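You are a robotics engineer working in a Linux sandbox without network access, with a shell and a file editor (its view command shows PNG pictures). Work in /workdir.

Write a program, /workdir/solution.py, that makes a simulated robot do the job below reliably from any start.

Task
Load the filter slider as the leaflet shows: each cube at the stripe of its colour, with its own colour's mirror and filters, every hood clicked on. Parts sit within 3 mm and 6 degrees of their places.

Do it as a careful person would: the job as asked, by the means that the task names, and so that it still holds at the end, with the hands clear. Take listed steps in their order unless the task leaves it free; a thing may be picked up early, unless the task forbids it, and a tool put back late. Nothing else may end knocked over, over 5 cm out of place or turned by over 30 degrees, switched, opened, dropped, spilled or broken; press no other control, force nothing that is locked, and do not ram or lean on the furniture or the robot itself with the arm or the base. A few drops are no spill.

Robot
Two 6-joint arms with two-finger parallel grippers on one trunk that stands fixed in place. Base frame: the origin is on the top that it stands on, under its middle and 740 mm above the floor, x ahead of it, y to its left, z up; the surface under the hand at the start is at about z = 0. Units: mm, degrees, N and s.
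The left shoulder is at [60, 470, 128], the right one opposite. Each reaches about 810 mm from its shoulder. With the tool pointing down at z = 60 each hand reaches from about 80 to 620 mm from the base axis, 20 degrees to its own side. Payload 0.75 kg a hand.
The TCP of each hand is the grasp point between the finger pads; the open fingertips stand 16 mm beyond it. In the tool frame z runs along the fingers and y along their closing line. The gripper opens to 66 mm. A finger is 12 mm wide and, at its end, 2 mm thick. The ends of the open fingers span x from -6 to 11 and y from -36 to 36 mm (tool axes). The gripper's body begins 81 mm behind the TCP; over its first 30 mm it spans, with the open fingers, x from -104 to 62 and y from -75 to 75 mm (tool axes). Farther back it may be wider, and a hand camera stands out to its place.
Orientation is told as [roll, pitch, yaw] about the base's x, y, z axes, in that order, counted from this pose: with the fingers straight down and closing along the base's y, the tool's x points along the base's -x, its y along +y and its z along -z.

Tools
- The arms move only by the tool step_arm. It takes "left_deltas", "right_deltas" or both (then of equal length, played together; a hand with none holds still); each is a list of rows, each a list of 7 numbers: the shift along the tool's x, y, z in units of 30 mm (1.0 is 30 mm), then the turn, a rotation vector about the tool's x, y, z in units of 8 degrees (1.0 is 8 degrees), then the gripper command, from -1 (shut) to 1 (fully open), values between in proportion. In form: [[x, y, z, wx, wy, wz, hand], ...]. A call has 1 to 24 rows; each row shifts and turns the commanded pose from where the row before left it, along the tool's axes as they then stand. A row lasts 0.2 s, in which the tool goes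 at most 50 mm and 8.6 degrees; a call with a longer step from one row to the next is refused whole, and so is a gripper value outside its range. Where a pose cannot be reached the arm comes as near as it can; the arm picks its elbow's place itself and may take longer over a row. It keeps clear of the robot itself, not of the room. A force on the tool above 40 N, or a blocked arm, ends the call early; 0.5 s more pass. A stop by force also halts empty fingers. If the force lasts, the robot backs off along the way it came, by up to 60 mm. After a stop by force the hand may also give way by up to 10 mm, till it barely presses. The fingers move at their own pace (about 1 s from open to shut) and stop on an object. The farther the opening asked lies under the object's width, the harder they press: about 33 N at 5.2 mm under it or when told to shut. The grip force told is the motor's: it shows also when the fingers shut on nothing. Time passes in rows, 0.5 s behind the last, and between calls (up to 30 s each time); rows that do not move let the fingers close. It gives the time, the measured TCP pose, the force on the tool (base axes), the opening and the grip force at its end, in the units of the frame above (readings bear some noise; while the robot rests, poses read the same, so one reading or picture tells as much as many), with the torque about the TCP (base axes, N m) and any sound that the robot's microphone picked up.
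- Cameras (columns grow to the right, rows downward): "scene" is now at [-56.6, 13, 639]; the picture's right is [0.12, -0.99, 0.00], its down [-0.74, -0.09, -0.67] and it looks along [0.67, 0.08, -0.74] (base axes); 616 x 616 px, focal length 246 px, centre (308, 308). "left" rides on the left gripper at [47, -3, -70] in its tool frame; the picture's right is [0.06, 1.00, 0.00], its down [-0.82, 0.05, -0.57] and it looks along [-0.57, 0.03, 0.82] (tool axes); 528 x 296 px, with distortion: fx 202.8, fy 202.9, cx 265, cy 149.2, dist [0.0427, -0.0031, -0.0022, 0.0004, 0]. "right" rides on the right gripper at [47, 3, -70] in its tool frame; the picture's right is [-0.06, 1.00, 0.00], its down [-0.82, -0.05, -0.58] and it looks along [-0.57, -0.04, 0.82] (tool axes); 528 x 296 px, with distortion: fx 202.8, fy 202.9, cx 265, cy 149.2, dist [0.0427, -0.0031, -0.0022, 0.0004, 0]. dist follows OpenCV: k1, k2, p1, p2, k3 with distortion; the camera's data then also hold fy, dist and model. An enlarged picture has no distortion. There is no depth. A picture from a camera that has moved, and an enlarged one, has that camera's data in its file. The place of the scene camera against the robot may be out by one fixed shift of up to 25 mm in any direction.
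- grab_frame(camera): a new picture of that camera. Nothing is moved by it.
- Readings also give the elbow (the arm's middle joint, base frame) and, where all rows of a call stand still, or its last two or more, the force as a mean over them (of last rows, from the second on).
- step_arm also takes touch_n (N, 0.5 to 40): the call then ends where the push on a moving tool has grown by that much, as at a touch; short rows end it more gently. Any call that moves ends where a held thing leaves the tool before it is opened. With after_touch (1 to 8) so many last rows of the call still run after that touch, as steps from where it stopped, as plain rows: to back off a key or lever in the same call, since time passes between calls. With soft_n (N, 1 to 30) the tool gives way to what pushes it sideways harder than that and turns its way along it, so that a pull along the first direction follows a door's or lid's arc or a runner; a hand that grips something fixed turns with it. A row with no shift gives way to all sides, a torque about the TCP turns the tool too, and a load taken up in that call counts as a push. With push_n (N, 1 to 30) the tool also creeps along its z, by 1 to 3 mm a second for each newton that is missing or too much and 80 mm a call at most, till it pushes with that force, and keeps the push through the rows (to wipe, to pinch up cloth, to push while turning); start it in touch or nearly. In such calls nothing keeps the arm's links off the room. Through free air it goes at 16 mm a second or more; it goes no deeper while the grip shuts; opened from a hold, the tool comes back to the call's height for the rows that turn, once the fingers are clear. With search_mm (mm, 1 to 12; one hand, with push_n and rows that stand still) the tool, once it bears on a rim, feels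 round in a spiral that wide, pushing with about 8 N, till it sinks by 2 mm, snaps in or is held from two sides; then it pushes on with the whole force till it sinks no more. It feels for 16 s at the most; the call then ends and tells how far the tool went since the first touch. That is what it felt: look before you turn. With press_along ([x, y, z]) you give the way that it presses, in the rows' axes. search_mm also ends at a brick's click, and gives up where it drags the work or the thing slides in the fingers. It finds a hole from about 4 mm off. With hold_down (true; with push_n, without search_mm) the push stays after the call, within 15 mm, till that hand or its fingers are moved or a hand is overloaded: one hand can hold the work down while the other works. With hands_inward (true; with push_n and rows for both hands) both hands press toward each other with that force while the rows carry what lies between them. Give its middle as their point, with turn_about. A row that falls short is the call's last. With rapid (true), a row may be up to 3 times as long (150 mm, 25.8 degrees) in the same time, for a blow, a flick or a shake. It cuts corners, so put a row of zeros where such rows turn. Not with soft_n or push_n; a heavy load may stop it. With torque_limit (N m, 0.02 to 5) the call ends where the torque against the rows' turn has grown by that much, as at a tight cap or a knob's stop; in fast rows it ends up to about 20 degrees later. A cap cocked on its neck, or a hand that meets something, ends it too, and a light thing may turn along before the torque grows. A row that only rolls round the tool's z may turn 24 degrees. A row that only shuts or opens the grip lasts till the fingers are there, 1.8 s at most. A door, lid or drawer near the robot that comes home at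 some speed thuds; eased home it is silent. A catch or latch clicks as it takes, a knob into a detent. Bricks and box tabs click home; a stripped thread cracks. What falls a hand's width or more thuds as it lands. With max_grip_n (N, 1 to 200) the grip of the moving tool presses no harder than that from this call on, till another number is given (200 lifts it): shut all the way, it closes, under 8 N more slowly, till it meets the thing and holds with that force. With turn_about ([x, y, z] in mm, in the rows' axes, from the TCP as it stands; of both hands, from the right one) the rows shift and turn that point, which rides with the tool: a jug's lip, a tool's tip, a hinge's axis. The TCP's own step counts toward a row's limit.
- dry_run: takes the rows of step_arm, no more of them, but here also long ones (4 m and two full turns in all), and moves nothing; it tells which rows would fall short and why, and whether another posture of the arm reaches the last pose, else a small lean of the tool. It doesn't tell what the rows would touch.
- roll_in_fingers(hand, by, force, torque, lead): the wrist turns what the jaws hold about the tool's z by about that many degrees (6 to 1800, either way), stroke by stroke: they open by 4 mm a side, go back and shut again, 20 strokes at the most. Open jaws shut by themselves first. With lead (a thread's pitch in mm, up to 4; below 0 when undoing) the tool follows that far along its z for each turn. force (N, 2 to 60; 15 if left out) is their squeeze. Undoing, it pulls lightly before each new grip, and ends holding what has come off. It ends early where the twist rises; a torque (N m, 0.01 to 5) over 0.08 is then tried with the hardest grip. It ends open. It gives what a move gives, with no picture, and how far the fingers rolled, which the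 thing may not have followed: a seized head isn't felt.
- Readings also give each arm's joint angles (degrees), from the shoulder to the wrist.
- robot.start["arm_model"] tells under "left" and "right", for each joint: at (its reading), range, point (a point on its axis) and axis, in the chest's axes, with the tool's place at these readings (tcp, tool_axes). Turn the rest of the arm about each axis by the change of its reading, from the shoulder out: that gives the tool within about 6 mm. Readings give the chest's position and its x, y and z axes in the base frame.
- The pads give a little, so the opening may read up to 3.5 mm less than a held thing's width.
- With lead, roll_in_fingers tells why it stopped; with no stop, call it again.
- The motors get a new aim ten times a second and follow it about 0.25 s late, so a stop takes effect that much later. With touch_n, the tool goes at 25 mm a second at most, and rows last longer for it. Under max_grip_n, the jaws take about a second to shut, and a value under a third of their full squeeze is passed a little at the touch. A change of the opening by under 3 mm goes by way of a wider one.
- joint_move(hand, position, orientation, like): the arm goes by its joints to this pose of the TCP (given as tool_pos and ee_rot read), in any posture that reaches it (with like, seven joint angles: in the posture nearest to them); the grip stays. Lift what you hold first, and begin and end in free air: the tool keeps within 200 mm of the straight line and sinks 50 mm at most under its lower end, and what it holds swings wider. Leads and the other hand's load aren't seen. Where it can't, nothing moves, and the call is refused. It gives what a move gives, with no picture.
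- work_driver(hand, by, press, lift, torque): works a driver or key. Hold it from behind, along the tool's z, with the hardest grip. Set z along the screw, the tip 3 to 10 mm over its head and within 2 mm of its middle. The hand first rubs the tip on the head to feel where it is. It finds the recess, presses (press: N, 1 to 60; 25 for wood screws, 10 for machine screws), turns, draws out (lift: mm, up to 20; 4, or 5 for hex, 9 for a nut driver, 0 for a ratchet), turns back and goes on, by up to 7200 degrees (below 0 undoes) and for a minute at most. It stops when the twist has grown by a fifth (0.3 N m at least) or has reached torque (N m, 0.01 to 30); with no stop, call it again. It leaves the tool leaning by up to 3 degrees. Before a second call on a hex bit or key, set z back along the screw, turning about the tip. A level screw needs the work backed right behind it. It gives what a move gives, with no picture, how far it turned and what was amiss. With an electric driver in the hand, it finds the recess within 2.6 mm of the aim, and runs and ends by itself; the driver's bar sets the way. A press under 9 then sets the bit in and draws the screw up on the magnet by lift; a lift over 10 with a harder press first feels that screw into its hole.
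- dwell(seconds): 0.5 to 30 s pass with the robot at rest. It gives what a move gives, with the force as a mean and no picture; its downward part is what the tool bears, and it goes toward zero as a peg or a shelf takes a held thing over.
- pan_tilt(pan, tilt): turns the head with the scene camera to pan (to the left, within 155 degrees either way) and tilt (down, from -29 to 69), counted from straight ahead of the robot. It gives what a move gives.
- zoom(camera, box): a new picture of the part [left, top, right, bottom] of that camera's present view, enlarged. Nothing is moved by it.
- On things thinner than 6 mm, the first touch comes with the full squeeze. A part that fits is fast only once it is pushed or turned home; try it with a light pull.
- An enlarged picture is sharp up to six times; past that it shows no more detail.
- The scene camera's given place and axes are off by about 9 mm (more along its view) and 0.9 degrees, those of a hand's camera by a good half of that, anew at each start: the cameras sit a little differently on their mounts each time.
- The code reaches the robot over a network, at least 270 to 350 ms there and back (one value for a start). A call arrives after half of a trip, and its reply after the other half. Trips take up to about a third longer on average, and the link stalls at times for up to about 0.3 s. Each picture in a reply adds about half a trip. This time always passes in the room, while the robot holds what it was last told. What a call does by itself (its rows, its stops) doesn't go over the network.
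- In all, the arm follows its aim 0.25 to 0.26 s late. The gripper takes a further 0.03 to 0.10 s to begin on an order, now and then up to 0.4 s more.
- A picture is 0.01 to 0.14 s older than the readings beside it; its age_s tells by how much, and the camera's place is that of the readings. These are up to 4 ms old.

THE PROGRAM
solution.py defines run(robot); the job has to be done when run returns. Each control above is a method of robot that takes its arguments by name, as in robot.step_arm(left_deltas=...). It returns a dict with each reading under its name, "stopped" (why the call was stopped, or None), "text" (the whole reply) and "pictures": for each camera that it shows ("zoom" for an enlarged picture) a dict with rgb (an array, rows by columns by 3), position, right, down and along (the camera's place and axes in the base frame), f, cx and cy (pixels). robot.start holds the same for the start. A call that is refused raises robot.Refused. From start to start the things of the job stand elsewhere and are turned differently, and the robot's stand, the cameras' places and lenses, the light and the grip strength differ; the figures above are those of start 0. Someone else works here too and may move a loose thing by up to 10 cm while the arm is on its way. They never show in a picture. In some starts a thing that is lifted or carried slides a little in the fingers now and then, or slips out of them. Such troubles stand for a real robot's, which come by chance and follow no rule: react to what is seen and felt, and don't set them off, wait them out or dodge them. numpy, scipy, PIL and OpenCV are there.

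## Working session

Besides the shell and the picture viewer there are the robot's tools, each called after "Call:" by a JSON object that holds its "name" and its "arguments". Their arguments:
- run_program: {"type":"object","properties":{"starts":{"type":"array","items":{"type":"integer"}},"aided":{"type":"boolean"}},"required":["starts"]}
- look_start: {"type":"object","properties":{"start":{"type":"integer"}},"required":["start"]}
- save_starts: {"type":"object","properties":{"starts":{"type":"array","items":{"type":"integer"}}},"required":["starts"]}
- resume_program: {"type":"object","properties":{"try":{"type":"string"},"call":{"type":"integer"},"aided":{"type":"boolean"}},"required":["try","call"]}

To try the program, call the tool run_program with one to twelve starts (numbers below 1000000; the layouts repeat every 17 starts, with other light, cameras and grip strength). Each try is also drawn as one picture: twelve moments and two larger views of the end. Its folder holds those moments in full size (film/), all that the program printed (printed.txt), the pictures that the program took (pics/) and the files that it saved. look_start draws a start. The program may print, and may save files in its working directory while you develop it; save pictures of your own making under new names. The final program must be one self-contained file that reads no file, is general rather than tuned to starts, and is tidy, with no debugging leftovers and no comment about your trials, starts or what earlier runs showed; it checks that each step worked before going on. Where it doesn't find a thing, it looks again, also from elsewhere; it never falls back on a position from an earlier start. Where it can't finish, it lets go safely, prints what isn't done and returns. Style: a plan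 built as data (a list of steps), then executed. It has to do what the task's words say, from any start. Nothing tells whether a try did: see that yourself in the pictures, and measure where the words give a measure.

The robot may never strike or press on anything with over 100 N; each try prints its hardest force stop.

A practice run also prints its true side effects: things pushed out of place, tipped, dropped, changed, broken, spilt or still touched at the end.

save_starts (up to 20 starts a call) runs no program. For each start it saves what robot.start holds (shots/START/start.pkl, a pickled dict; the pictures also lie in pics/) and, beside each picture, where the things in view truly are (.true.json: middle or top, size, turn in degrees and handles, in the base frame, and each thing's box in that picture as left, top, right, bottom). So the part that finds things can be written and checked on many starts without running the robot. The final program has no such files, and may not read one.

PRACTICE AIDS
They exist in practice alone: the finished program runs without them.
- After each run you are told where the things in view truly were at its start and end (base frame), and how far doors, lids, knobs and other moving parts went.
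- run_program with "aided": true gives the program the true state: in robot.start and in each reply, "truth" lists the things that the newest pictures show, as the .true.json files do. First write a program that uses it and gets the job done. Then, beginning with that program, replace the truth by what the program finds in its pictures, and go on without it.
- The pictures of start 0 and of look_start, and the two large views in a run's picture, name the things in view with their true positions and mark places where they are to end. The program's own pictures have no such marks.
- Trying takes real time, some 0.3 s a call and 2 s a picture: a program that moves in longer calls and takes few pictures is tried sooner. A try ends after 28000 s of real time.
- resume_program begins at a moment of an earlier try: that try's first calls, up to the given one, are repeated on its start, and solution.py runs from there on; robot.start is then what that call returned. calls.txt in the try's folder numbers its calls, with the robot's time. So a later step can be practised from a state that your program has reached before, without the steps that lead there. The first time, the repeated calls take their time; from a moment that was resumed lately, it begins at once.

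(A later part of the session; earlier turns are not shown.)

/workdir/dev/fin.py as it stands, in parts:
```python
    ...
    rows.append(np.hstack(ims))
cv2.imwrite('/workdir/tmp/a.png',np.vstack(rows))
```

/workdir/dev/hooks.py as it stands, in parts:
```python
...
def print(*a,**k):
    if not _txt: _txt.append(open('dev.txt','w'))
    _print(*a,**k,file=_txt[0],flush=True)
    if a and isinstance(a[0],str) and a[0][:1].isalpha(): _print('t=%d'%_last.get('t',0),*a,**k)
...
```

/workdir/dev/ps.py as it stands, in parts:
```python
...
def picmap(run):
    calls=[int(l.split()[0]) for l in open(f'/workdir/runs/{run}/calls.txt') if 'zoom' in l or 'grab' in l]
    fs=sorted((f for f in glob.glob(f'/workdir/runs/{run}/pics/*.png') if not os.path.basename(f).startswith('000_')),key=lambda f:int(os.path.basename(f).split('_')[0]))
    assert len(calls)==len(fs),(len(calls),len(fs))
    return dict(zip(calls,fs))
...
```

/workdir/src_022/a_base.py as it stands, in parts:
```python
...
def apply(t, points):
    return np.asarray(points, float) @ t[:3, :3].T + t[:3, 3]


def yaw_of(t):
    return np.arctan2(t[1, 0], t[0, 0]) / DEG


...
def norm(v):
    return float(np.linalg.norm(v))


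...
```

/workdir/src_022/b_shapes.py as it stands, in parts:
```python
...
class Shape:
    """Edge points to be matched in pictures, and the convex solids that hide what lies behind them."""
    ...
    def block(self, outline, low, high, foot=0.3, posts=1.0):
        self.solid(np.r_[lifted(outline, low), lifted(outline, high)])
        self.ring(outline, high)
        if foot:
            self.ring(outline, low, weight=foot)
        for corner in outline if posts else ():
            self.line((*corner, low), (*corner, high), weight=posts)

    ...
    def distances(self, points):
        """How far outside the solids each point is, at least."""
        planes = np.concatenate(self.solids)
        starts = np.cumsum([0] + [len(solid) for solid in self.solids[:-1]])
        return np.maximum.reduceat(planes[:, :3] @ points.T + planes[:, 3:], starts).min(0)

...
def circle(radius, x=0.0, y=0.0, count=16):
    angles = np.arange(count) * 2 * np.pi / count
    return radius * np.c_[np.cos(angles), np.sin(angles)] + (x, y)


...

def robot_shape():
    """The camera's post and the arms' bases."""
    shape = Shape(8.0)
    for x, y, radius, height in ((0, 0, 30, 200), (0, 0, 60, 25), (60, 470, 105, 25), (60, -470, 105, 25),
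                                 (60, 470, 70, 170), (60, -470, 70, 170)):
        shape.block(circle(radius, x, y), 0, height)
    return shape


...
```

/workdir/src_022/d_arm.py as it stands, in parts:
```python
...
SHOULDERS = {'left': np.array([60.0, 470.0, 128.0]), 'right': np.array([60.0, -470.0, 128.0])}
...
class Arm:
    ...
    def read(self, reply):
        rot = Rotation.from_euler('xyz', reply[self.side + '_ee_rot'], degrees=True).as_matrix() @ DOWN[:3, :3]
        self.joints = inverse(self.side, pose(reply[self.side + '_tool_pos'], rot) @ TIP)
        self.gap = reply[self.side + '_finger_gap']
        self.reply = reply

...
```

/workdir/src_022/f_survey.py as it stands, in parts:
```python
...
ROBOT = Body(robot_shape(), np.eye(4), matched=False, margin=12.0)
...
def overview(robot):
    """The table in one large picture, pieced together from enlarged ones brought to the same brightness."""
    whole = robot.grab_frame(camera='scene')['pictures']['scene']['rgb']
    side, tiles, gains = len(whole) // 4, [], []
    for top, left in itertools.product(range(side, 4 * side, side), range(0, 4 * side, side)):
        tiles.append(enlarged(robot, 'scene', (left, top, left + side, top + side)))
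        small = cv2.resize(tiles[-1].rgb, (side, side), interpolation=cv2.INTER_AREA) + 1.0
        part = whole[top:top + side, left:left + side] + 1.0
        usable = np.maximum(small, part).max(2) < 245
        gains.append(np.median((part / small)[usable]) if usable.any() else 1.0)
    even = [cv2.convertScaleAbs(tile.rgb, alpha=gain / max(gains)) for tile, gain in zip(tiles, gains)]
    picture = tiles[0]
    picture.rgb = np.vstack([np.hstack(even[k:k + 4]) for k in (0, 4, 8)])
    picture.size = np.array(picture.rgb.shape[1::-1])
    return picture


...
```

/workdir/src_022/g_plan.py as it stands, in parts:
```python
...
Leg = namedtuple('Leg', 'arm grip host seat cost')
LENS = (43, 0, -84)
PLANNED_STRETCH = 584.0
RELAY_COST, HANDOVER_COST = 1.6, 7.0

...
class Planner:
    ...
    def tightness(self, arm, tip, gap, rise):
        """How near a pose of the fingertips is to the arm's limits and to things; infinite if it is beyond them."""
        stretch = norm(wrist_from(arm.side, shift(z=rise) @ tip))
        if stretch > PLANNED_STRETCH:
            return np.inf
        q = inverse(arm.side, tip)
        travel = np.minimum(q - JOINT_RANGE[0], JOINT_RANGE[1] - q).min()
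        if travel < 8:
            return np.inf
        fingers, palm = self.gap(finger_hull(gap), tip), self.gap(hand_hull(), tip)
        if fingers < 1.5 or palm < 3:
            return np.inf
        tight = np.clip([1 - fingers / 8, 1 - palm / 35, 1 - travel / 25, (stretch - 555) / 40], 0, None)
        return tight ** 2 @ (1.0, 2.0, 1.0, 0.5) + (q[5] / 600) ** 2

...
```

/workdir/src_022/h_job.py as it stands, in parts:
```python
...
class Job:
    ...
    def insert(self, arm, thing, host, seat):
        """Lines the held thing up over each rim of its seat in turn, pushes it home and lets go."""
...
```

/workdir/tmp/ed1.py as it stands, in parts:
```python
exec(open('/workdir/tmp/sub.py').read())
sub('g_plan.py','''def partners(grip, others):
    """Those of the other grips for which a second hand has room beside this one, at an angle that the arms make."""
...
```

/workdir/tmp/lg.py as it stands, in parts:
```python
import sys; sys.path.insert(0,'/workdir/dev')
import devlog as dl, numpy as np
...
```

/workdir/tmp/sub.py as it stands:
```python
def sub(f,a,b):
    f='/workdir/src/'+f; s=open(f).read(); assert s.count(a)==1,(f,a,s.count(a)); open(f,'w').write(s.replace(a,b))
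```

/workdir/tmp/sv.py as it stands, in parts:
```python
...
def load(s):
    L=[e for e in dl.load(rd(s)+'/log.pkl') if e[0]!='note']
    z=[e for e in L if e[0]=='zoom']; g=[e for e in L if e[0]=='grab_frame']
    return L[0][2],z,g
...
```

```bash
cd /workdir; cat > dev/tr.py <<'E'
"""tr.py RUN.. : for each regroup of clean runs: the table before (scene), the last two hand pictures, the table after"""
import sys,cv2,numpy as np,glob; sys.path.insert(0,'/workdir/dev'); import ps
rows=[]
for run in sys.argv[1:]:
    m=ps.picmap(run); L=[l.split() for l in open(f'/workdir/runs/{run}/calls.txt')]; g=[int(l[0]) for l in L if l[3]=='grab_frame']; cs=sorted(m)
    msgs=open(f'/workdir/runs/{run}/printed.txt').read().split('\n')
    for k,c in enumerate(g[1:]):
        i=cs.index(c); sc=lambda c:cv2.resize(cv2.imread(m[c])[215:425,120:495],(396,222),interpolation=cv2.INTER_CUBIC)
        ims=[sc(g[k])]+[cv2.resize(cv2.imread(m[x]),(396,222),interpolation=cv2.INTER_AREA) for x in cs[i-2:i]]+[sc(c)]
        row=np.hstack(ims)
        for col,w in (((0,0,0),3),((255,255,255),1)): cv2.putText(row,'%s #%d %s'%(run[-3:],cs[i-1],msgs[k][:70]),(4,16),0,.5,col,w,cv2.LINE_AA)
        rows.append(row)
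cv2.imwrite('/workdir/tmp/a.png',np.vstack(rows))
E
python dev/tr.py 022_start308 022_start310 023_start319 023_start321 023_start322
```

```text
(no output)
```

View /workdir/tmp/a.png

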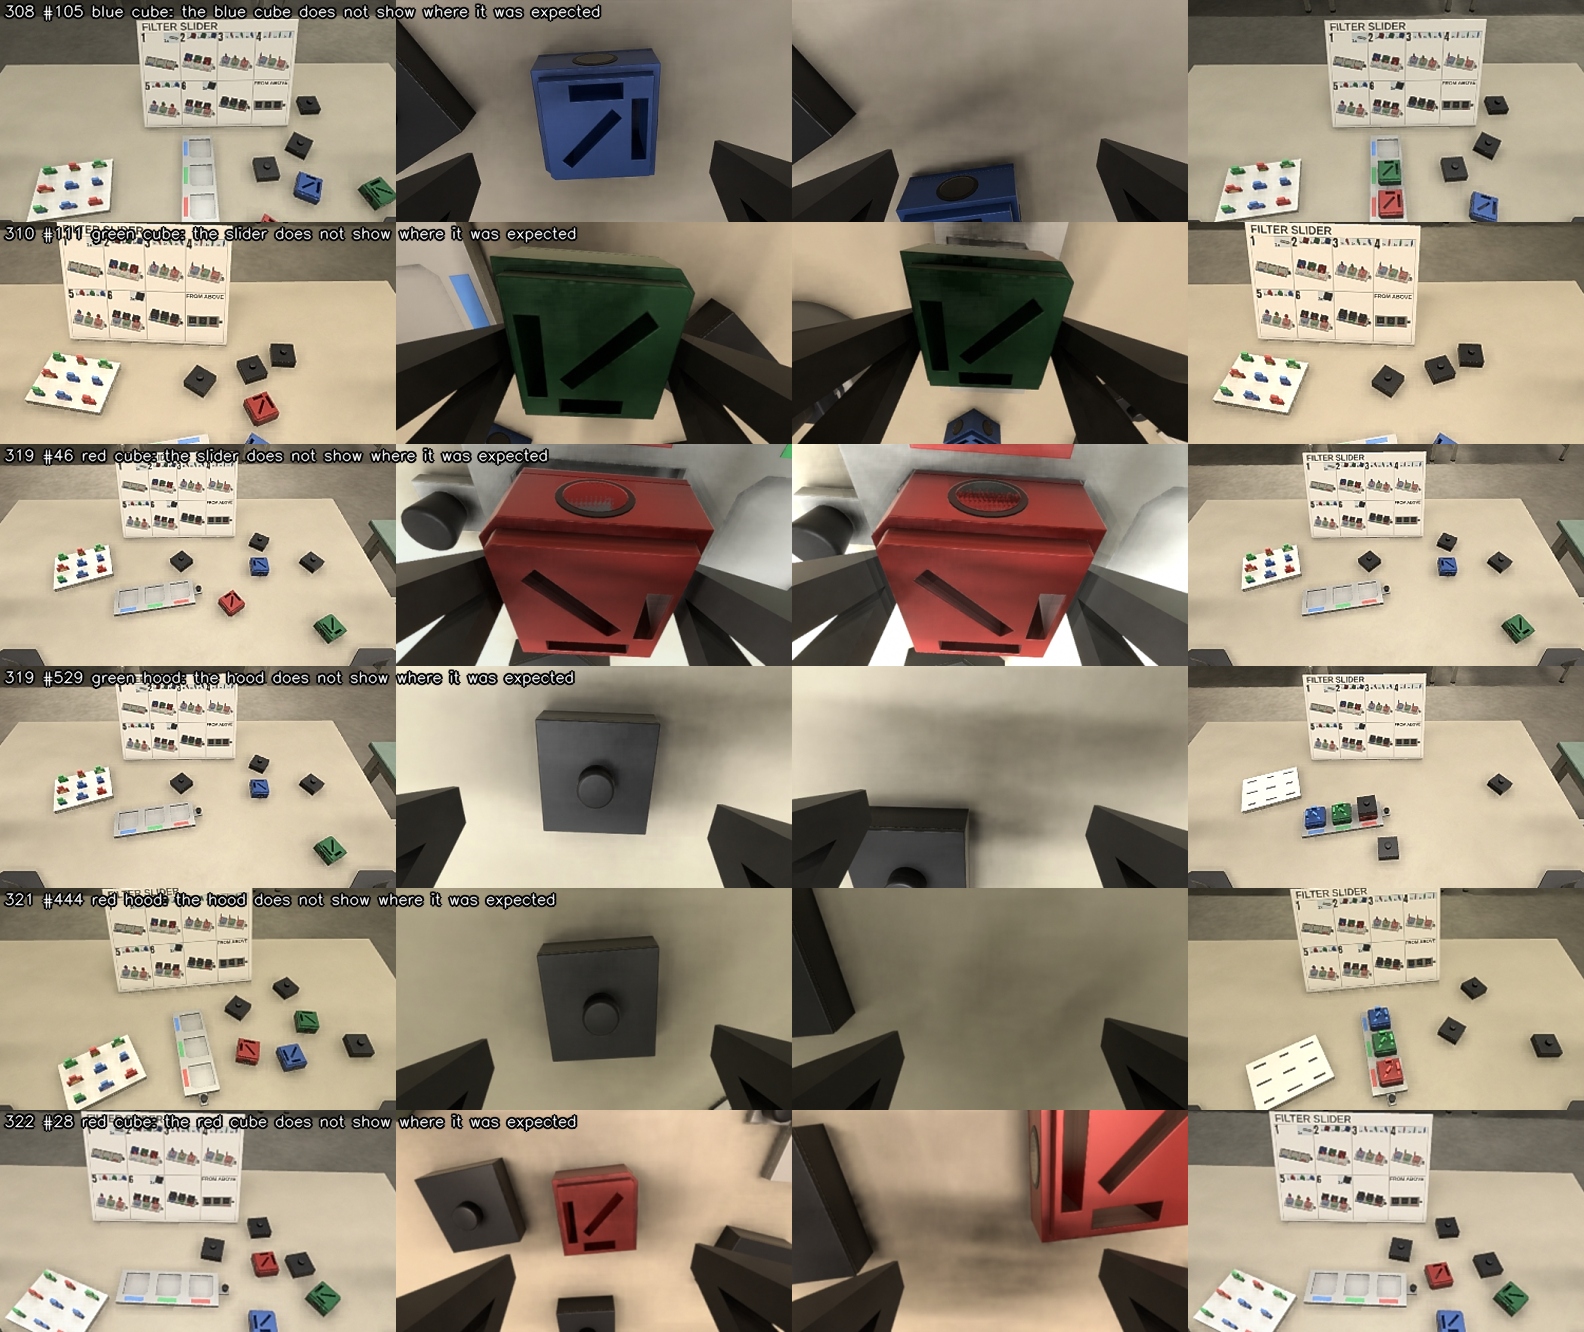

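```bash
cd /workdir; python - <<'E'
exec(open('/workdir/tmp/sub.py').read())
sub('g_plan.py','''LENS = (43, 0, -84)
''','''LENS = (43, 0, -84)
RAIL_ENDS = [(0, -100, -91), (0, 100, -91)]
''')
sub('g_plan.py','''        if fingers < 1.5 or palm < 3:''','''        palm = min(palm, base_shape(arm.side).distances(apply(tip, RAIL_ENDS)).min())
        if fingers < 1.5 or palm < 3:''')
sub('b_shapes.py','''def robot_shape():
    """The camera's post and the arms' bases."""
    shape = Shape(8.0)
    for x, y, radius, height in ((0, 0, 30, 200), (0, 0, 60, 25), (60, 470, 105, 25), (60, -470, 105, 25),
                                 (60, 470, 70, 170), (60, -470, 70, 170)):
        shape.block(circle(radius, x, y), 0, height)
    return shape
''','''def column_shape(*discs):
    shape = Shape(8.0)
    for radius, height in discs:
        shape.block(circle(radius), 0, height)
    return shape
''')
E
git status 2>/dev/null | head -1; cp src_022/b_shapes.py src/b_shapes.py; cp src_022/g_plan.py src/g_plan.py; python - <<'E'
exec(open('/workdir/tmp/sub.py').read())
sub('g_plan.py','''LENS = (43, 0, -84)
''','''LENS = (43, 0, -84)
RAIL_ENDS = [(0, -100, -91), (0, 100, -91)]
''')
sub('g_plan.py','''        if fingers < 1.5 or palm < 3:''','''        # The robot keeps the ends of the fingers' rail especially far from the arm's own base.
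        ends = [end for end in apply(tip, RAIL_ENDS) if norm(end - SHOULDERS[arm.side]) < 150]
        palm = min([palm, *ROBOT.shape.distances(np.reshape(ends, (-1, 3)))])
        if fingers < 1.5 or palm < 3:''')
E
cat > tmp/lay17.py <<'E'
exec(open('/workdir/tmp/sv.py').read())
import pickle
for s in range(100,117):
    T,P=pickle.load(open('tmp/map%d.pkl'%s,'rb'))
    f=lambda t:'%4d %4d %4d'%(*t[2][:2,3],yaw_of(t[2])); g=lambda t:'%4d %4d'%tuple(t[2][:2,3])
    print(s%17,f(T[0]),'|',f(T[1]),'|',f(T[2]),'|',*map(g,T[3:6]),'|',*map(g,T[6:9]), 'min gap %.0f'%min(norm(a[2][:2,3]-b[2][:2,3]) for a,b in itertools.combinations(T[3:9],2)))
E
python tmp/lay17.py
```

```text
15  282   10 -169 |  218  234  -61 |  503   33    6 |  267 -128  358 -304  251 -236 |  286 -423  487 -274  410 -118 min gap 109
16  254   40  -91 |  201  287 -111 |  464   65    0 |  319 -201  230 -326  166 -174 |  322 -292  440 -202  364  -69 min gap 92
0  269   97  125 |  357  375  -95 |  520  175   12 |  296  -77  323 -318  220 -248 |  551 -302  496 -131  399 -105 min gap 101
1  255  119  176 |  201  306  -69 |  436  149    2 |  171  -26  223 -353  262 -196 |  346 -330  462 -116  262  -67 min gap 99
2  271   16 -178 |  239  321  -82 |  429  -37    0 |  130 -135  217 -409  233 -246 |  499 -324  286 -155  354 -258 min gap 106
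3  222   21  -58 |  322  282  -58 |  492   -4    3 |  215 -189  304 -381  198 -335 |  425 -169  400 -314  530 -340 min gap 115
4  142  110   98 |  331  309 -100 |  457  152   -3 |  254 -119  133 -301  158  -97 |  329   12  359 -113  400 -196 min gap 93
5  344  110  -90 |  331  369  -97 |  574   50   -2 |  310 -122  278 -359  293 -235 |  524 -371  578 -212  491 -123 min gap 115
6  168  179  -90 |  227  424  -91 |  340  274   -1 |  183  -40  376 -284  238 -205 |  415  -49  321  -77  341 -169 min gap 95
7  203  119  -93 |  285  407  -78 |  416  189    5 |  308   36   89 -321  101 -161 |  323 -215  451 -132  334  -49 min gap 90
8  256  -24   17 |  420  233 -114 |  573  -54    0 |  155 -214  233 -500  214 -355 |  512 -105  445 -301  428 -419 min gap 119
9  295   80    0 |  219  305  -96 |  496   70    2 |  405  -32  335 -450  320 -272 |  303  -63  462 -207  502 -347 min gap 107
10  298   -7   85 |  285  316  -65 |  447    7   -1 |  188  -73  275 -395  275 -282 |  281 -188  411 -315  402 -468 min gap 95
11  175   15  -96 |  187  289 -114 |  377  114   -7 |  190 -241  279 -407   77 -321 |  340 -231  468 -301  294  -98 min gap 138
12  295   68  116 |  447  379  -75 |  585   25   -5 |  280 -142  253 -361  374 -263 |  438 -373  382 -173  476  -92 min gap 90
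13  317  126  -80 |  429  380  -70 |  574   66    0 |  291 -105  216 -369  425 -209 |  451   51  448 -391  540 -228 min gap 117
14  297   13  -77 |  382  270 -108 |  508    1    2 |  235 -223  215 -432  293 -323 |  436 -134  446 -372  390 -292 min gap 97
```

```bash
cd /workdir && md5sum solution.py tmp/final_022.py && wc solution.py && diff -r src src_022; ls src; cat tmp/dr1.py; echo ------; cat tmp/dr2.py
```

```text
3657b4a0cb0f6fc3e1553c135b9f4e27  solution.py
3657b4a0cb0f6fc3e1553c135b9f4e27  tmp/final_022.py
 2018 12108 98810 solution.py
diff -r src/g_plan.py src_022/g_plan.py
6d5
< RAIL_ENDS = [(0, -100, -91), (0, 100, -91)]
94,96d92
<         # The robot keeps the ends of the fingers' rail especially far from the arm's own base.
<         ends = [end for end in apply(tip, RAIL_ENDS) if norm(end - SHOULDERS[arm.side]) < 150]
<         palm = min([palm, *ROBOT.shape.distances(np.reshape(ends, (-1, 3)))])
a_base.py
b_shapes.py
c_fit.py
d_arm.py
e_world.py
f_survey.py
f_tumble.py
g_plan.py
h_job.py
exec(open('/workdir/tmp/sv.py').read())
import pickle,re
D=pickle.load(open('runs/024_start3/dry.pkl','rb')); S=SHOULDERS['right']; T={}
def at(waist,r,z,roll,lean): return flat(S[0],S[1],waist,z)@shift(r)@turn('y',lean)@DOWN@turn('z',roll)
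for w,z,lean,roll,rs,t in D:
    m=re.search(r'short: row (\d+)',t); why=re.search(r'\(row \d+: ([^;]*)',t)
    r=None if not m else rs[max(int(m[1])-2,0)]
    tip=at(w,r or 125,z,roll,lean); 
    mine=next((x for x in rs if ROBOT.shape.gap_to(hand_hull(),at(w,x,z,roll,lean))<3 or inverse('right',at(w,x,z,roll,lean))[2]>164),0)
    T.setdefault((w,z,lean),[]).append((roll,'%s%s/%d'%(r or '-','' if not why or 'body' in why[1] else '*',mine)))
for k,v in T.items(): print('%-14s'%(k,),' '.join('%9s'%x for _,x in sorted(v)))
print([r for r,_ in sorted(v)]); print({re.search(r'\(row \d+: ([^;]*)',t)[1] for *_,t in D if 'short:' in t})
------
exec(open('/workdir/tmp/sv.py').read())
import pickle,re
S=SHOULDERS['right']
def rs(R,H):
    shape = Shape(8.0)
    for x, y, radius, height in ((0, 0, 30, 200), (0, 0, 60, 25), (60, 470, 105, 25), (60, -470, 105, 25),(60, 470, R, H), (60, -470, R, H)):
        shape.block(circle(radius, x, y), 0, height)
    return shape
D=pickle.load(open('runs/024_start3/dry.pkl','rb'))
def at(waist,r,z,roll,lean): return flat(S[0],S[1],waist,z)@shift(r)@turn('y',lean)@DOWN@turn('z',roll)
for R,H in ((70,170),(85,160),(90,160),(90,170),(95,160)):
    sh=rs(R,H); gaps=[]
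    for w,z,lean,roll,r_,t in D:
        m=re.search(r'short: row (\d+)',t)
        if m: gaps.append(sh.gap_to(hand_hull(),at(w,r_[max(int(m[1])-2,0)],z,roll,lean)))
    print(R,H,'model gap at first blocked pose: percentiles',np.percentile(gaps,[0,25,50,75,90,100]).round())
    ROBOT.shape=sh
    class W: 
        waiting=None
        def loose(s): return []
    class A: side='right'
    w=W(); w.arms=[A()]
    for kind in ('cube',):
      for r in (125,135,145,155,170,190):
        out=[]
        for yaw in (0,15,30,45,60,75):
            t=Thing(kind,'red',flat(S[0],S[1],60)@shift(r)@turn('z',yaw)); h=Planner(w,t,[],0).holds(proper_grips(kind),t.pose,True)
            out.append('none' if not h else '%.1f l%d r%d'%(h[0][0],180-lean_of(h[0][2].tip)+.5,inverse('right',t.pose@h[0][2].tip)[5]))
        print('  ',r,' | '.join('%-13s'%o for o in out))
```

```bash
cd /workdir && cat src/g_plan.py
```

```text
# ---------------------------------------------------------------- choosing grips and ways

Grip = namedtuple('Grip', 'tip width opening release cost proper')
Leg = namedtuple('Leg', 'arm grip host seat cost')
LENS = (43, 0, -84)
RAIL_ENDS = [(0, -100, -91), (0, 100, -91)]
PLANNED_STRETCH = 584.0
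RELAY_COST, HANDOVER_COST = 1.6, 7.0


@functools.cache
def proper_grips(kind):
    """The ways to hold a part for seating it: the fingertips' pose in its frame, its width there, and the openings.

    A grip that puts the camera straight above the part costs extra, as the part's sides do not show then.
    """
    if kind in OPTICS:
        thickness = OPTICS[kind][1]
        pinches = [(yaw, 32.7, thickness, 22, 11, 0.0) for yaw in (0, 180)]
        pinches += [(yaw, 33, 16, 30, 22, 0.7) for yaw in (90, 270)]
    else:
        pinches = [(yaw, 13 if kind == 'cube' else 6.5, 56, 66, 66, 0.0) for yaw in (0, 90, 180, 270)]
    grips = []
    for (yaw, height, *sizes, cost), tilt in itertools.product(pinches, steps_within(32, 8)):
        tip = flat(0, 0, yaw, height + 5 * np.sin(abs(tilt) * DEG)) @ turn('y', tilt) @ DOWN
        overhead = max(0.0, 1 - norm(apply(tip, LENS)[:2]) / 30)
        grips.append(Grip(tip, *sizes, cost + 1.5 * overhead, True))
    return grips


@functools.cache
def rescue_grips(kind):
    """The ways to pick up a part however it lies, all round each place where it can be pinched; deep ones first."""
    if kind in OPTICS:
        width, thickness = OPTICS[kind]
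        pinches = [(flat(0, 0, 90, z), width, 180, abs(z - 13) / 20) for z in (7, 13, 21)]
        pinches += [(shift(side * (width / 2 - 4), 0, 5) @ turn('y', 135 * side), thickness, 60, 0.2)
                    for side in (1, -1)]
        pinches += [(flat(0, 0, 90, 38), 16, 90, 0.5), (shift(z=38), thickness, 90, 0.2),
                    (shift(z=OPTIC_TOP / 2) @ turn('x', 90), OPTIC_TOP, 180, 0.5)]
    else:
        pinches = [(flat(0, 0, yaw, 13), 56, 180, 0.0) for yaw in (0, 90)]
    depths = {5: 0.0, 2: 0.5, 1: 0.9, 0: 1.5} if kind in OPTICS else {0: 0.0, -7: 1.0}
    return sorted((Grip(frame @ turn('y', tilt) @ DOWN @ turn('z', roll) @ shift(z=depth), size, size + 10, size + 10,
                        cost + depths[depth], False)
                   for (frame, size, span, cost), roll, depth in itertools.product(pinches, (0, 180), depths)
                   for tilt in steps_within(span, 15)[span == 180:]), key=lambda grip: grip.cost)


def partners(grip, others, room=3.5):
    """Those of the other grips for which a second hand has room beside this one, at an angle that the arms make."""
    hand = hand_hull(grip.width, grip.opening)
    for other in others:
        where = inv(grip.tip) @ other.tip
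        if 55 < lean_of(where) < 135 and hand.gap_to(hand_hull(other.width, other.opening), where) > room:
            yield other


def passable(grip, kind):
    """Whether the other hand can take a part properly from this grip, even if it turns out a little off."""
    return any(partners(grip, proper_grips(kind), 5.5))


class Planner:
    """Chooses how to move one thing (or an empty hand) among all the others as they stand now.

    It avoids the grips of the `failed` legs, and looks from other places with each new `attempt`.
    """

    def __init__(self, world, thing, failed, attempt):
        self.world, self.thing, self.failed, self.attempt = world, thing, failed, attempt
        self.room = Shape()
        self.room.add(ROBOT.shape, np.eye(4))
        for other in world.loose():
            if other is not thing:
                self.room.add(world.whole(other, thing), other.pose)
        if world.waiting:
            self.room.add(hand_hull(round(world.waiting.gap)), world.waiting.pose)

    def gap(self, shape, where):
        """The least distance between a shape at a pose and the things in the room, the table included."""
        return min(apply(where, shape.points)[:, 2].min(), self.room.gap_to(shape, where))

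    def tightness(self, arm, tip, gap, rise):
        """How near a pose of the fingertips is to the arm's limits and to things; infinite if it is beyond them."""
        stretch = norm(wrist_from(arm.side, shift(z=rise) @ tip))
        if stretch > PLANNED_STRETCH:
            return np.inf
        q = inverse(arm.side, tip)
        travel = np.minimum(q - JOINT_RANGE[0], JOINT_RANGE[1] - q).min()
        if travel < 8:
            return np.inf
        fingers, palm = self.gap(finger_hull(gap), tip), self.gap(hand_hull(), tip)
        # The robot keeps the ends of the fingers' rail especially far from the arm's own base.
        ends = [end for end in apply(tip, RAIL_ENDS) if norm(end - SHOULDERS[arm.side]) < 150]
        palm = min([palm, *ROBOT.shape.distances(np.reshape(ends, (-1, 3)))])
        if fingers < 1.5 or palm < 3:
            return np.inf
        tight = np.clip([1 - fingers / 8, 1 - palm / 35, 1 - travel / 25, (stretch - 555) / 40], 0, None)
        return tight ** 2 @ (1.0, 2.0, 1.0, 0.5) + (q[5] / 600) ** 2

    def strain(self, arm, tip, gap, rise):
        """How awkward it is to bring the fingertips down to a pose; infinite if it cannot be done."""
        lean = 180 - lean_of(tip)
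        return np.inf if lean > 55 else (lean / 20) ** 2 + self.tightness(arm, tip, gap, rise)

    def mistrust(self, arm, grip):
        """The extra cost of a grip like those of the legs that have failed."""
        return sum(leg.arm is arm and norm(log(inv(leg.grip.tip) @ grip.tip)[3:]) < 12 * DEG
                   for leg in self.failed) ** 2 / 2

    def holds(self, grips, where, taking):
        """All arms and grips that can take the thing at a pose, or leave it there, with their strain."""
        options = [(self.strain(arm, where @ grip.tip, grip.opening if taking else grip.release, 25 if taking else 40)
                    + grip.cost + self.mistrust(arm, grip), arm, grip) for arm in self.world.arms for grip in grips]
        return sorted((option for option in options if option[0] < np.inf), key=lambda option: option[0])

    def cheapest(self, holds, where, taking):
        """The least total strain of these holds when they are also used at another pose."""
        best = (np.inf, None, None)
        for cost, arm, grip in holds:
            if cost + ((180 - lean_of(where @ grip.tip)) / 20) ** 2 < best[0]:
                cost += self.strain(arm, where @ grip.tip, grip.opening if taking else grip.release, 40)
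                best = min(best, (cost, arm, grip), key=lambda option: option[0])
        return best

    def free_spots(self):
        """Some clear places on the table; those that both arms reach come first."""
        grid = np.array([(x, y, 10.0) for x in range(110, 420, 20) for y in range(-400, 420, 20)])
        space = self.room.distances(grid)
        far = np.max([np.linalg.norm(grid[:, :2] - shoulder[:2], axis=1) for shoulder in SHOULDERS.values()], axis=0)
        found = []
        for k in np.argsort(np.maximum(far, 540) - 1.5 * np.minimum(space, 75)):
            if space[k] > 52 and len(found) < 8 and all(norm(grid[k, :2] - spot) > 45 for spot in found):
                found.append(grid[k, :2])
        return found

    def rests(self):
        """Where the thing may wait between two grips: host (None for the table), pose there, and the cost of that."""
        slight = self.thing.kind in OPTICS
        if slight:
            yield self.world.rack, self.thing.home, RELAY_COST
        for spot, yaw in itertools.product(self.free_spots, range(0, 180, 30)):
            yield None, flat(*spot, yaw), RELAY_COST + 3 * slight

    def berth(self, arm, opening):
        """The handiest pose in which what a hand holds lies, on any of its sides, on a free spot or just over it."""
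        options = []
        for side, yaw in itertools.product(Rotation.create_group('O').as_matrix(), (0, 30, 60)):
            lying = turn('z', yaw) @ pose(rot=side)
            lowest = self.thing.corners(0, lying)[:, 2].min()
            for spot, lift in itertools.product(self.free_spots, (2, 12, 30)):
                where = shift(*spot, lift - lowest) @ lying
                options.append((lift + self.strain(arm, where @ inv(self.thing.local), opening, 40), where))
        cost, where = min(options, key=lambda option: option[0], default=(np.inf, None))
        if cost == np.inf:
            raise Trouble(f'there is no place to set the {self.thing} down')
        return where

    def seating(self, start, host, seat, doubt=0.0):
        """The first leg of the best way to a seat with one of these holds: straight there, or to a rest."""
        cost, arm, grip = self.cheapest(start, host.pose @ seat, False)
        best = Leg(arm, grip, host, seat, cost + doubt)
        finish = self.holds(proper_grips(self.thing.kind), host.pose @ seat, False)
        for rest_host, rest, extra in self.rests() if start and finish else ():
            if start[0][0] + extra + finish[0][0] >= best.cost:
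                break
            where = rest if rest_host is None else rest_host.pose @ rest
            cost, arm, grip = self.cheapest(start, where, False)
            if cost + extra + finish[0][0] < best.cost:
                cost += extra + self.cheapest(finish, where, True)[0]
                best = min(best, Leg(arm, grip, rest_host, rest, cost), key=lambda leg: leg.cost)
        return best

    def pick(self, host, seat):
        """The first leg for a thing that is not held; where no proper grip will do, it only picks the thing up."""
        kind = self.thing.kind
        best = self.seating(self.holds(proper_grips(kind), self.thing.pose, True), host, seat)
        rescues = self.holds(rescue_grips(kind), self.thing.pose, True) if best.cost > HANDOVER_COST else []
        for cost, arm, grip in rescues:
            if cost + HANDOVER_COST < best.cost:
                cost += HANDOVER_COST * (1 if passable(grip, kind) else 1.6)
                best = min(best, Leg(arm, grip, arm, None, cost), key=lambda leg: leg.cost)
        return best

    def carry(self, arm, grip, host, seat):
        """The next leg for a held thing: toward its seat or else, with that hand as the host, to the other hand."""
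        held = grip._replace(tip=inv(self.thing.local) @ shift(z=-1.5))
        best = self.seating([(0.0, arm, held)] if grip.proper else [], host, seat, self.mistrust(arm, held))
        return best if best.cost < np.inf else self.handover(arm, held, host.pose @ seat)

    def handover(self, giver, held, goal):
        """The best leg to a proper grip of the other hand or, failing that, to one that leaves room for such a grip."""
        taker, kind = self.world.other(giver), self.thing.kind
        grips = list(partners(held, proper_grips(kind))) or list(itertools.islice(
            (grip for grip in partners(held, rescue_grips(kind)) if passable(grip, kind)), 16))
        best, fingers = Leg(taker, None, giver, None, np.inf), Body(finger_shape(held.width), held.tip)
        for grip in grips:
            cost = grip.cost + self.mistrust(taker, grip) + ((lean_of(inv(held.tip) @ grip.tip) - 85) / 35) ** 2
            cost += 4 * hidden(SHAPES[kind].points, apply(grip.tip @ shift(z=-30), LENS), [fingers]).mean()
            cost += min(self.strain(taker, goal @ grip.tip, grip.release, 40), 4.0) if grip.proper else 0
            for where in self.meetings(giver, held, grip) if cost < best.cost else ():
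                total = cost + self.tightness(giver, where @ held.tip, held.opening, 0)
                for back in (0, 90):
                    if total < best.cost:
                        total += self.tightness(taker, where @ grip.tip @ shift(z=-back), grip.opening, 0)
                best = min(best, Leg(taker, grip, giver, where, total), key=lambda leg: leg.cost)
        return best

    @staticmethod
    def meetings(giver, held, grip):
        """Poses of a thing in the air at which two hands that hold it stand in a V, each on its own side."""
        given, taken = held.tip[:3, 2], grip.tip[:3, 2]
        up, across = -(given + taken), (taken - given) * np.sign(SHOULDERS[giver.side][1])
        up, across = up / norm(up), across / norm(across)
        frame = pose((held.tip[:3, 3] + grip.tip[:3, 3]) / 2, np.column_stack([np.cross(across, up), across, up]))
        for x, z, yaw, pitch in itertools.product((250, 300), (200, 260), (0, -25, 25), (0, -25, 25)):
            yield flat(x, 0, yaw, z) @ turn('y', pitch) @ inv(frame)

    def outlooks(self, arm, tip):
        """Two poses to look from, out of this one and those beside it that can be reached."""
        poses = [pose(tip[:3, :3] @ aside * (1, 1, 0)) @ tip for aside in ((0, 45, 0), (0, -45, 0), (40, 0, 0))]
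        poses = [tip] + [other for other in poses if self.tightness(arm, other, arm.opening, 0) < np.inf]
        return [poses[(k + self.attempt) % len(poses)] for k in range(2)]

    def viewpoints(self, arms, above, yaws, aside):
        """For each yaw, the handiest of the empty hands and its pose for looking at what is below a point."""
        best = []
        for yaw in yaws:
            options = []
            for arm, tilt in itertools.product(arms, (0, -15, 15, -30, 30)):
                tip = flat(*above[:2], yaw, above[2]) @ turn('y', tilt) @ DOWN @ shift(aside)
                effort = np.abs(inverse(arm.side, tip) - arm.joints) @ (3, 1, 1, 1, 1, 1) / 120
                options.append((np.inf if self.world.held(arm) else self.strain(arm, tip, 66, 0) + effort, arm, tip))
            best.append(min(options, key=lambda option: option[0]))
        return [(arm, tip) for cost, arm, tip in sorted(best, key=lambda option: option[0]) if cost < np.inf]

    def circuit(self, spot):
        """One empty hand, and its poses all round a place on the table in the order in which its wrist turns."""
        yaws = np.arange(0, 360, 72) + 25 * self.attempt
        views = max((self.viewpoints([arm], (*spot, 115), yaws, 70) for arm in self.world.arms), key=len)
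        return sorted(views, key=lambda view: inverse(view[0].side, view[1])[5])

    def rested(self, where):
        """A measured pose of the thing, squared up if it is nearly square, and set on what lies under it."""
        middle = apply(where, (0, 0, MIDDLES[self.thing.kind]))
        axis = where[:3, np.abs(where[2, :3]).argmax()]
        if abs(axis[2]) > np.cos(4 * DEG):
            where = pose(middle) @ exp(np.r_[0, 0, 0, np.cross(axis, (0, 0, axis[2]))]) @ pose(-middle) @ where
        lifts = steps_within(8, 0.25)
        gaps = np.array([self.gap(SHAPES[self.thing.kind], shift(z=lift) @ where) for lift in lifts])
        clear = gaps > min(gaps[-1] - 0.2, 0)
        return where if clear[0] or gaps[-1] < -2.5 else shift(z=lifts[clear.argmax()]) @ where

    def way(self, arm, goal, margin):
        """Stops on a way to a pose: up, over by the lowest way that keeps the margin, and down."""
        hand, held = Shape(), self.world.held(arm)
        hand.add(hand_hull(arm.opening), np.eye(4))
        if held:
            hand.add(SHAPES[held.kind], held.local)
        start, best = arm.pose, (-np.inf, None)
        for height, back in itertools.product(range(60, 260, 20), (0, 90, 180)):
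            up, over = (leaned(arm.side, shift(z=max(0.0, height - tip[2, 3])) @ tip) for tip in (start, goal))
            stops = [up, over]
            if back:
                middle = between(arm.side, up, over, [0.5])[0]
                stops.insert(1, leaned(arm.side, shift(max(-back, 150 - middle[0, 3])) @ middle))
            gap = np.inf
            for a, b in zip(stops, stops[1:]):
                for tip in between(arm.side, a, b, np.linspace(0, 1, 13)):
                    if gap > best[0]:
                        gap = min(gap, self.gap(hand, tip))
            if gap > best[0] + 2:
                best = (gap, stops + [goal])
            if gap >= margin:
                break
        return best[1]
```

```bash
cd /workdir && cat tmp/sv.py; cat src/b_shapes.py
```

```text
import sys,glob; sys.path.insert(0,'/workdir/dev')
import devlog as dl
exec('\n'.join(open(f).read() for f in sorted(glob.glob('/workdir/src/*.py'))))
np.set_printoptions(precision=1,suppress=True,linewidth=200)
def rd(s): return glob.glob('/workdir/runs/01[23]_start%d'%s)[0]
def load(s):
    L=[e for e in dl.load(rd(s)+'/log.pkl') if e[0]!='note']
    z=[e for e in L if e[0]=='zoom']; g=[e for e in L if e[0]=='grab_frame']
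    return L[0][2],z,g
def mosaic_of(z):
    P=[e[2]['pictures']['zoom'] for e in z]
    d=dict(P[0]); d['rgb']=np.vstack([np.hstack([p['rgb'] for p in P[4*j:4*j+4]]) for j in range(2)])
    p=Picture(d); p.eye=p.told; return p
def tiles_eq(z,full):
    P=[e[2]['pictures']['zoom'] for e in z]; out=[]
    for e,p in zip(z,P):
        l,t,r,b=e[1]['box']; ref=full['rgb'][t:b,l:r].astype(float); sm=cv2.resize(p['rgb'],ref.shape[1::-1],interpolation=cv2.INTER_AREA).astype(float)
        ok=(ref.max(2)<245)&(sm.max(2)<245)&(sm.min(2)>20)
        out.append(np.clip(p['rgb']*np.median(ref[ok]/sm[ok]),0,255).astype(np.uint8))
    d=dict(P[0]); d['rgb']=np.vstack([np.hstack(out[4*j:4*j+4]) for j in range(2)])
    p=Picture(d); p.eye=p.told; return p
def draw(pic,bodies,scale=1):
    im=cv2.resize(pic.rgb,None,fx=scale,fy=scale,interpolation=cv2.INTER_CUBIC)
    for b in bodies:
        if not b.matched: continue
        i,l,uv,n,side=edge_samples(pic,b,bodies)
        if not len(i): continue
        off,tr=seek_edges(pic,uv,n,side,3)
        for p,o,t in zip(uv,off,tr):
            cv2.circle(im,tuple(np.rint(((p+.5)*scale-.5)*16).astype(int)),14,(255,255,0) if t>.25 and abs(o)<1.1 else (255,0,255),-1,cv2.LINE_AA,4)
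    return im
class Fake:
    def __init__(s,n): s.start,s.z,s.g=load(n)
    def grab_frame(s,camera): return s.g[0][2]
    def zoom(s,camera,box):
        for e in s.z:
            if list(e[1]['box'])==[int(v) for v in box]: return e[2]
        p=dict(s.z[0][2]['pictures']['zoom']); l,t,r,b=[int(v) for v in box]
        p['rgb']=cv2.resize(s.g[0][2]['pictures']['scene']['rgb'][t:b,l:r],(616,616),interpolation=cv2.INTER_CUBIC); return {'pictures':{'zoom':p}}
# ---------------------------------------------------------------- shapes

class Shape:
    """Edge points to be matched in pictures, and the convex solids that hide what lies behind them."""

    def __init__(self, step=1.5):
        self.step = step
        self.points, self.tangents, self.darker = (np.zeros((0, 3)) for _ in range(3))
        self.weights = np.zeros(0)
        self.solids = []

    def extend(self, points, tangents, darker, weights):
        self.points = np.r_[self.points, points]
        self.tangents = np.r_[self.tangents, np.broadcast_to(tangents, points.shape)]
        self.darker = np.r_[self.darker, np.broadcast_to(darker, points.shape)]
        self.weights = np.r_[self.weights, np.broadcast_to(weights, len(points))]

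    def line(self, a, b, darker=(0, 0, 0), weight=1.0):
        a, b = np.array(a, float), np.array(b, float)
        length = norm(b - a)
        count = max(1, int((length - 1.5) / self.step))
        along = 0.75 + (np.arange(count) + 0.5) / count * (length - 1.5)
        self.extend(a + np.outer(along, b - a) / length, (b - a) / length, darker, weight)

    def ring(self, outline, z, dark=False, weight=1.0):
        corners = lifted(outline, z)
        for a, b in zip(corners, np.roll(corners, -1, 0)):
            self.line(a, b, np.cross((0, 0, 1), b - a) / norm(b - a) * dark, weight)

    def hoop(self, radius, where, count):
        """The edge of a dark disc that faces along the y axis of a frame."""
        outward = lifted(circle(1.0, count=count), 0)[:, (0, 2, 1)] @ where[:3, :3].T
        self.extend(where[:3, 3] + radius * outward, np.cross(outward, where[:3, 1]), -outward, 1.0)

    def solid(self, corners):
        self.solids.append(np.unique(ConvexHull(corners).equations.round(6), axis=0))

    def block(self, outline, low, high, foot=0.3, posts=1.0):
        self.solid(np.r_[lifted(outline, low), lifted(outline, high)])
        self.ring(outline, high)
        if foot:
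            self.ring(outline, low, weight=foot)
        for corner in outline if posts else ():
            self.line((*corner, low), (*corner, high), weight=posts)

    def add(self, other, where):
        rot = where[:3, :3].T
        self.extend(apply(where, other.points), other.tangents @ rot, other.darker @ rot, other.weights)
        self.solids += [planes @ inv(where) for planes in other.solids]

    def distances(self, points):
        """How far outside the solids each point is, at least."""
        planes = np.concatenate(self.solids)
        starts = np.cumsum([0] + [len(solid) for solid in self.solids[:-1]])
        return np.maximum.reduceat(planes[:, :3] @ points.T + planes[:, 3:], starts).min(0)

    def gap_to(self, other, where):
        """The least distance to another shape at a pose."""
        near = self.points[np.abs(self.points - where[:3, 3]).max(1) < 280]
        return min(self.distances(apply(where, other.points)).min(),
                   other.distances(apply(inv(where), near)).min(initial=np.inf))


def lifted(outline, z):
    return np.c_[outline, np.full(len(outline), float(z))]


def rectangle(length, width, where=np.eye(4)):
    return apply(where, np.array([(-1, -1, 0), (1, -1, 0), (1, 1, 0), (-1, 1, 0)]) * (length, width, 0) / 2)[:, :2]


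def keyed(width, cut, where=np.eye(4)):
    """A square with one corner cut off."""
    h = width / 2
    return apply(where, lifted([(-h, -h), (h - cut, -h), (h, cut - h), (h, h), (-h, h)], 0))[:, :2]


def circle(radius, x=0.0, y=0.0, count=16):
    angles = np.arange(count) * 2 * np.pi / count
    return radius * np.c_[np.cos(angles), np.sin(angles)] + (x, y)


COLOURS = ('red', 'green', 'blue')
OPTICS = {'mirror': (34, 5), 'narrow filter': (22, 6), 'wide filter': (29, 6)}
SLIDER_TOP, RACK_TOP = 14, 18
CUBE_SHOULDER, CUBE_TOP = 30, 36
HOOD_TOP, KNOB_TOP = 24.8, 37
OPTIC_SHOULDER, OPTIC_TOP = 29, 44
POCKETS = [shift(x, 5.9, 9) for x in (78, 0, -78)]
STRIPE = shift(0, -39.05, 5.9)
SLOTS = {'mirror': flat(3.54, -3.54, -45, 6), 'narrow filter': flat(-18.8, 0, 90, 6),
         'wide filter': flat(0, 18.8, 0, 6)}
HOOD_SEAT = shift(z=CUBE_SHOULDER)
RACK_PLACES = [shift(x, y, 5) for y in (-48, 0, 48) for x in (-60, 0, 60)]


def slot_outline(kind, where):
    width, thickness = OPTICS[kind]
    return rectangle(width + 1, thickness + 1, where)


def cube_shape():
    """A block with a chamfered sole, ports in three of its sides and a slotted lip on top."""
    shape, outline, sole = Shape(), keyed(56, 6), keyed(53, 5.1)
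    shape.block(outline, 1.8, CUBE_SHOULDER)
    shape.solid(np.r_[lifted(sole, 0), lifted(outline, 1.8), lifted(outline, 4)])
    shape.ring(sole, 0)
    for yaw in (0, 90, 180):
        shape.hoop(10.5, turn('z', yaw) @ shift(0, 28, 18), 32)
    shape.block(keyed(49.2, 2), CUBE_SHOULDER, CUBE_TOP, posts=0)
    for kind, slot in SLOTS.items():
        shape.ring(slot_outline(kind, slot), CUBE_TOP, dark=True)
    return shape


def hood_shape():
    """A box that is open below, with a chamfer inside its rim and a knob on its roof."""
    shape, outside, inside = Shape(), rectangle(56, 56), rectangle(50.2, 50.2)
    wall = [(28, 0), (27, 0), (25.1, 1.75), (25.1, HOOD_TOP), (28, HOOD_TOP)]
    for yaw, corner in zip(range(0, 360, 90), outside):
        shape.solid(apply(turn('z', yaw), [(x, y, z) for x, z in wall for y in (-28, 28)]))
        shape.line((*corner, 0), (*corner, HOOD_TOP))
    shape.block(outside, 22, HOOD_TOP, foot=0, posts=0)
    shape.ring(outside, 0, dark=True)
    shape.ring(inside, 1.75, dark=True)
    shape.ring(inside, 22)
    shape.solid(np.r_[lifted(circle(8), HOOD_TOP), lifted(circle(8), KNOB_TOP)])
    shape.ring(circle(8), KNOB_TOP - 1, weight=0.5)
    return shape


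def slider_shape():
    shape = Shape(2.5)
    shape.block(rectangle(240, 84), 0, SLIDER_TOP)
    shape.solid(np.r_[lifted(circle(11, 135), 0), lifted(circle(11, 135), 26)])
    for pocket in POCKETS:
        shape.ring(keyed(57.5, 6.5, pocket), SLIDER_TOP, dark=True)
        shape.ring(rectangle(44, 10, pocket @ STRIPE), (pocket @ STRIPE)[2, 3])
    return shape


def box_shape(length, width, low, high):
    shape = Shape(4.0)
    shape.block(rectangle(length, width), low, high)
    return shape


def leaflet_shape():
    """A board that leans back from its foot, which is the origin."""
    shape = Shape(6.0)
    foot, top, back = ([(x, y, z) for y in (-211, 211)] for x, z in ((0, 2), (150, 264), (165, 0)))
    shape.solid(foot + top + back)
    shape.line(*foot, (-1, 0, 0))
    shape.line(*top, (1, 0, 0))
    for low, high in zip(foot, top):
        shape.line(low, high)
    return shape


def optic_shape(width, thickness):
    """A plate with a window and a tab; its few short edges tell most about its pose, so they count more."""
    shape = Shape(1.0)
    shape.block(rectangle(width, thickness), 1.2, OPTIC_SHOULDER, foot=1.0)
    shape.block(rectangle(16, thickness), OPTIC_SHOULDER, OPTIC_TOP, foot=0)
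    shape.weights *= 1 + 2 * np.abs(shape.tangents[:, 1])
    for face in (-thickness / 2, thickness / 2):
        shape.hoop(min(12.45, width / 2 - 1.55), shift(0, face, OPTIC_SHOULDER / 2), 48)
    return shape


def robot_shape():
    """The camera's post and the arms' bases."""
    shape = Shape(8.0)
    for x, y, radius, height in ((0, 0, 30, 200), (0, 0, 60, 25), (60, 470, 105, 25), (60, -470, 105, 25),
                                 (60, 470, 70, 170), (60, -470, 70, 170)):
        shape.block(circle(radius, x, y), 0, height)
    return shape


def finger_section(up, gap, side):
    """The corners of a finger `up` mm behind its end, in the frame of the fingertips."""
    near = 5 + 0.224 * up + max(0.0, 0.7 * (up - 56))
    return [(x, side * (gap / 2 + y), -up) for x in (-5 - 0.365 * up, near) for y in (0.1 * up, 1.9 + 0.46 * up)]


def finger_shape(gap):
    shape = Shape(1.0)
    for side in (1, -1):
        for low, high in ((0, 56), (56, 74)):
            shape.solid(finger_section(low, gap, side) + finger_section(high, gap, side))
        near, far = np.array([4.97, side * (gap / 2 - 0.09), 0]), np.array([-4.97, side * (gap / 2 - 0.09), 0.14])
        outer = near + (0, 1.91 * side, 0)
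        shape.line(near, far, (0, side, 0))
        shape.line(far, far + 40 * np.array([-0.365, 0.101 * side, -1]), (0, side, 0))
        shape.line(outer, outer + 22 * np.array([0.19, 0.464 * side, -1]), (-1, 0, 0))
    return shape


@functools.cache
def finger_hull(gap):
    """The fingers with points along all their long edges, for keeping them clear of things."""
    shape = Shape(3.0)
    shape.solids = finger_shape(gap).solids
    for side in (1, -1):
        for low, high in zip(finger_section(-0.75, gap, side), finger_section(56, gap, side)):
            shape.line(low, high)
    return shape


def palm_hull():
    """The gripper's body and its camera, with some room to spare."""
    shape = Shape(14.0)
    shape.block(rectangle(178, 162, shift(-25)), -220, -91)
    shape.block(rectangle(60, 56, shift(48)), -120, -70)
    return shape


@functools.cache
def hand_hull(*gaps):
    """The gripper with its fingers at each of these openings."""
    shape = palm_hull()
    for gap in gaps:
        shape.add(finger_hull(gap), np.eye(4))
    return shape


SHAPES = {'slider': slider_shape(), 'stripe': box_shape(44, 10, -1, 0), 'rack': box_shape(180, 132, 0, RACK_TOP),
          'leaflet': leaflet_shape(), 'cube': cube_shape(), 'hood': hood_shape(),
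          **{kind: optic_shape(*size) for kind, size in OPTICS.items()}}
```

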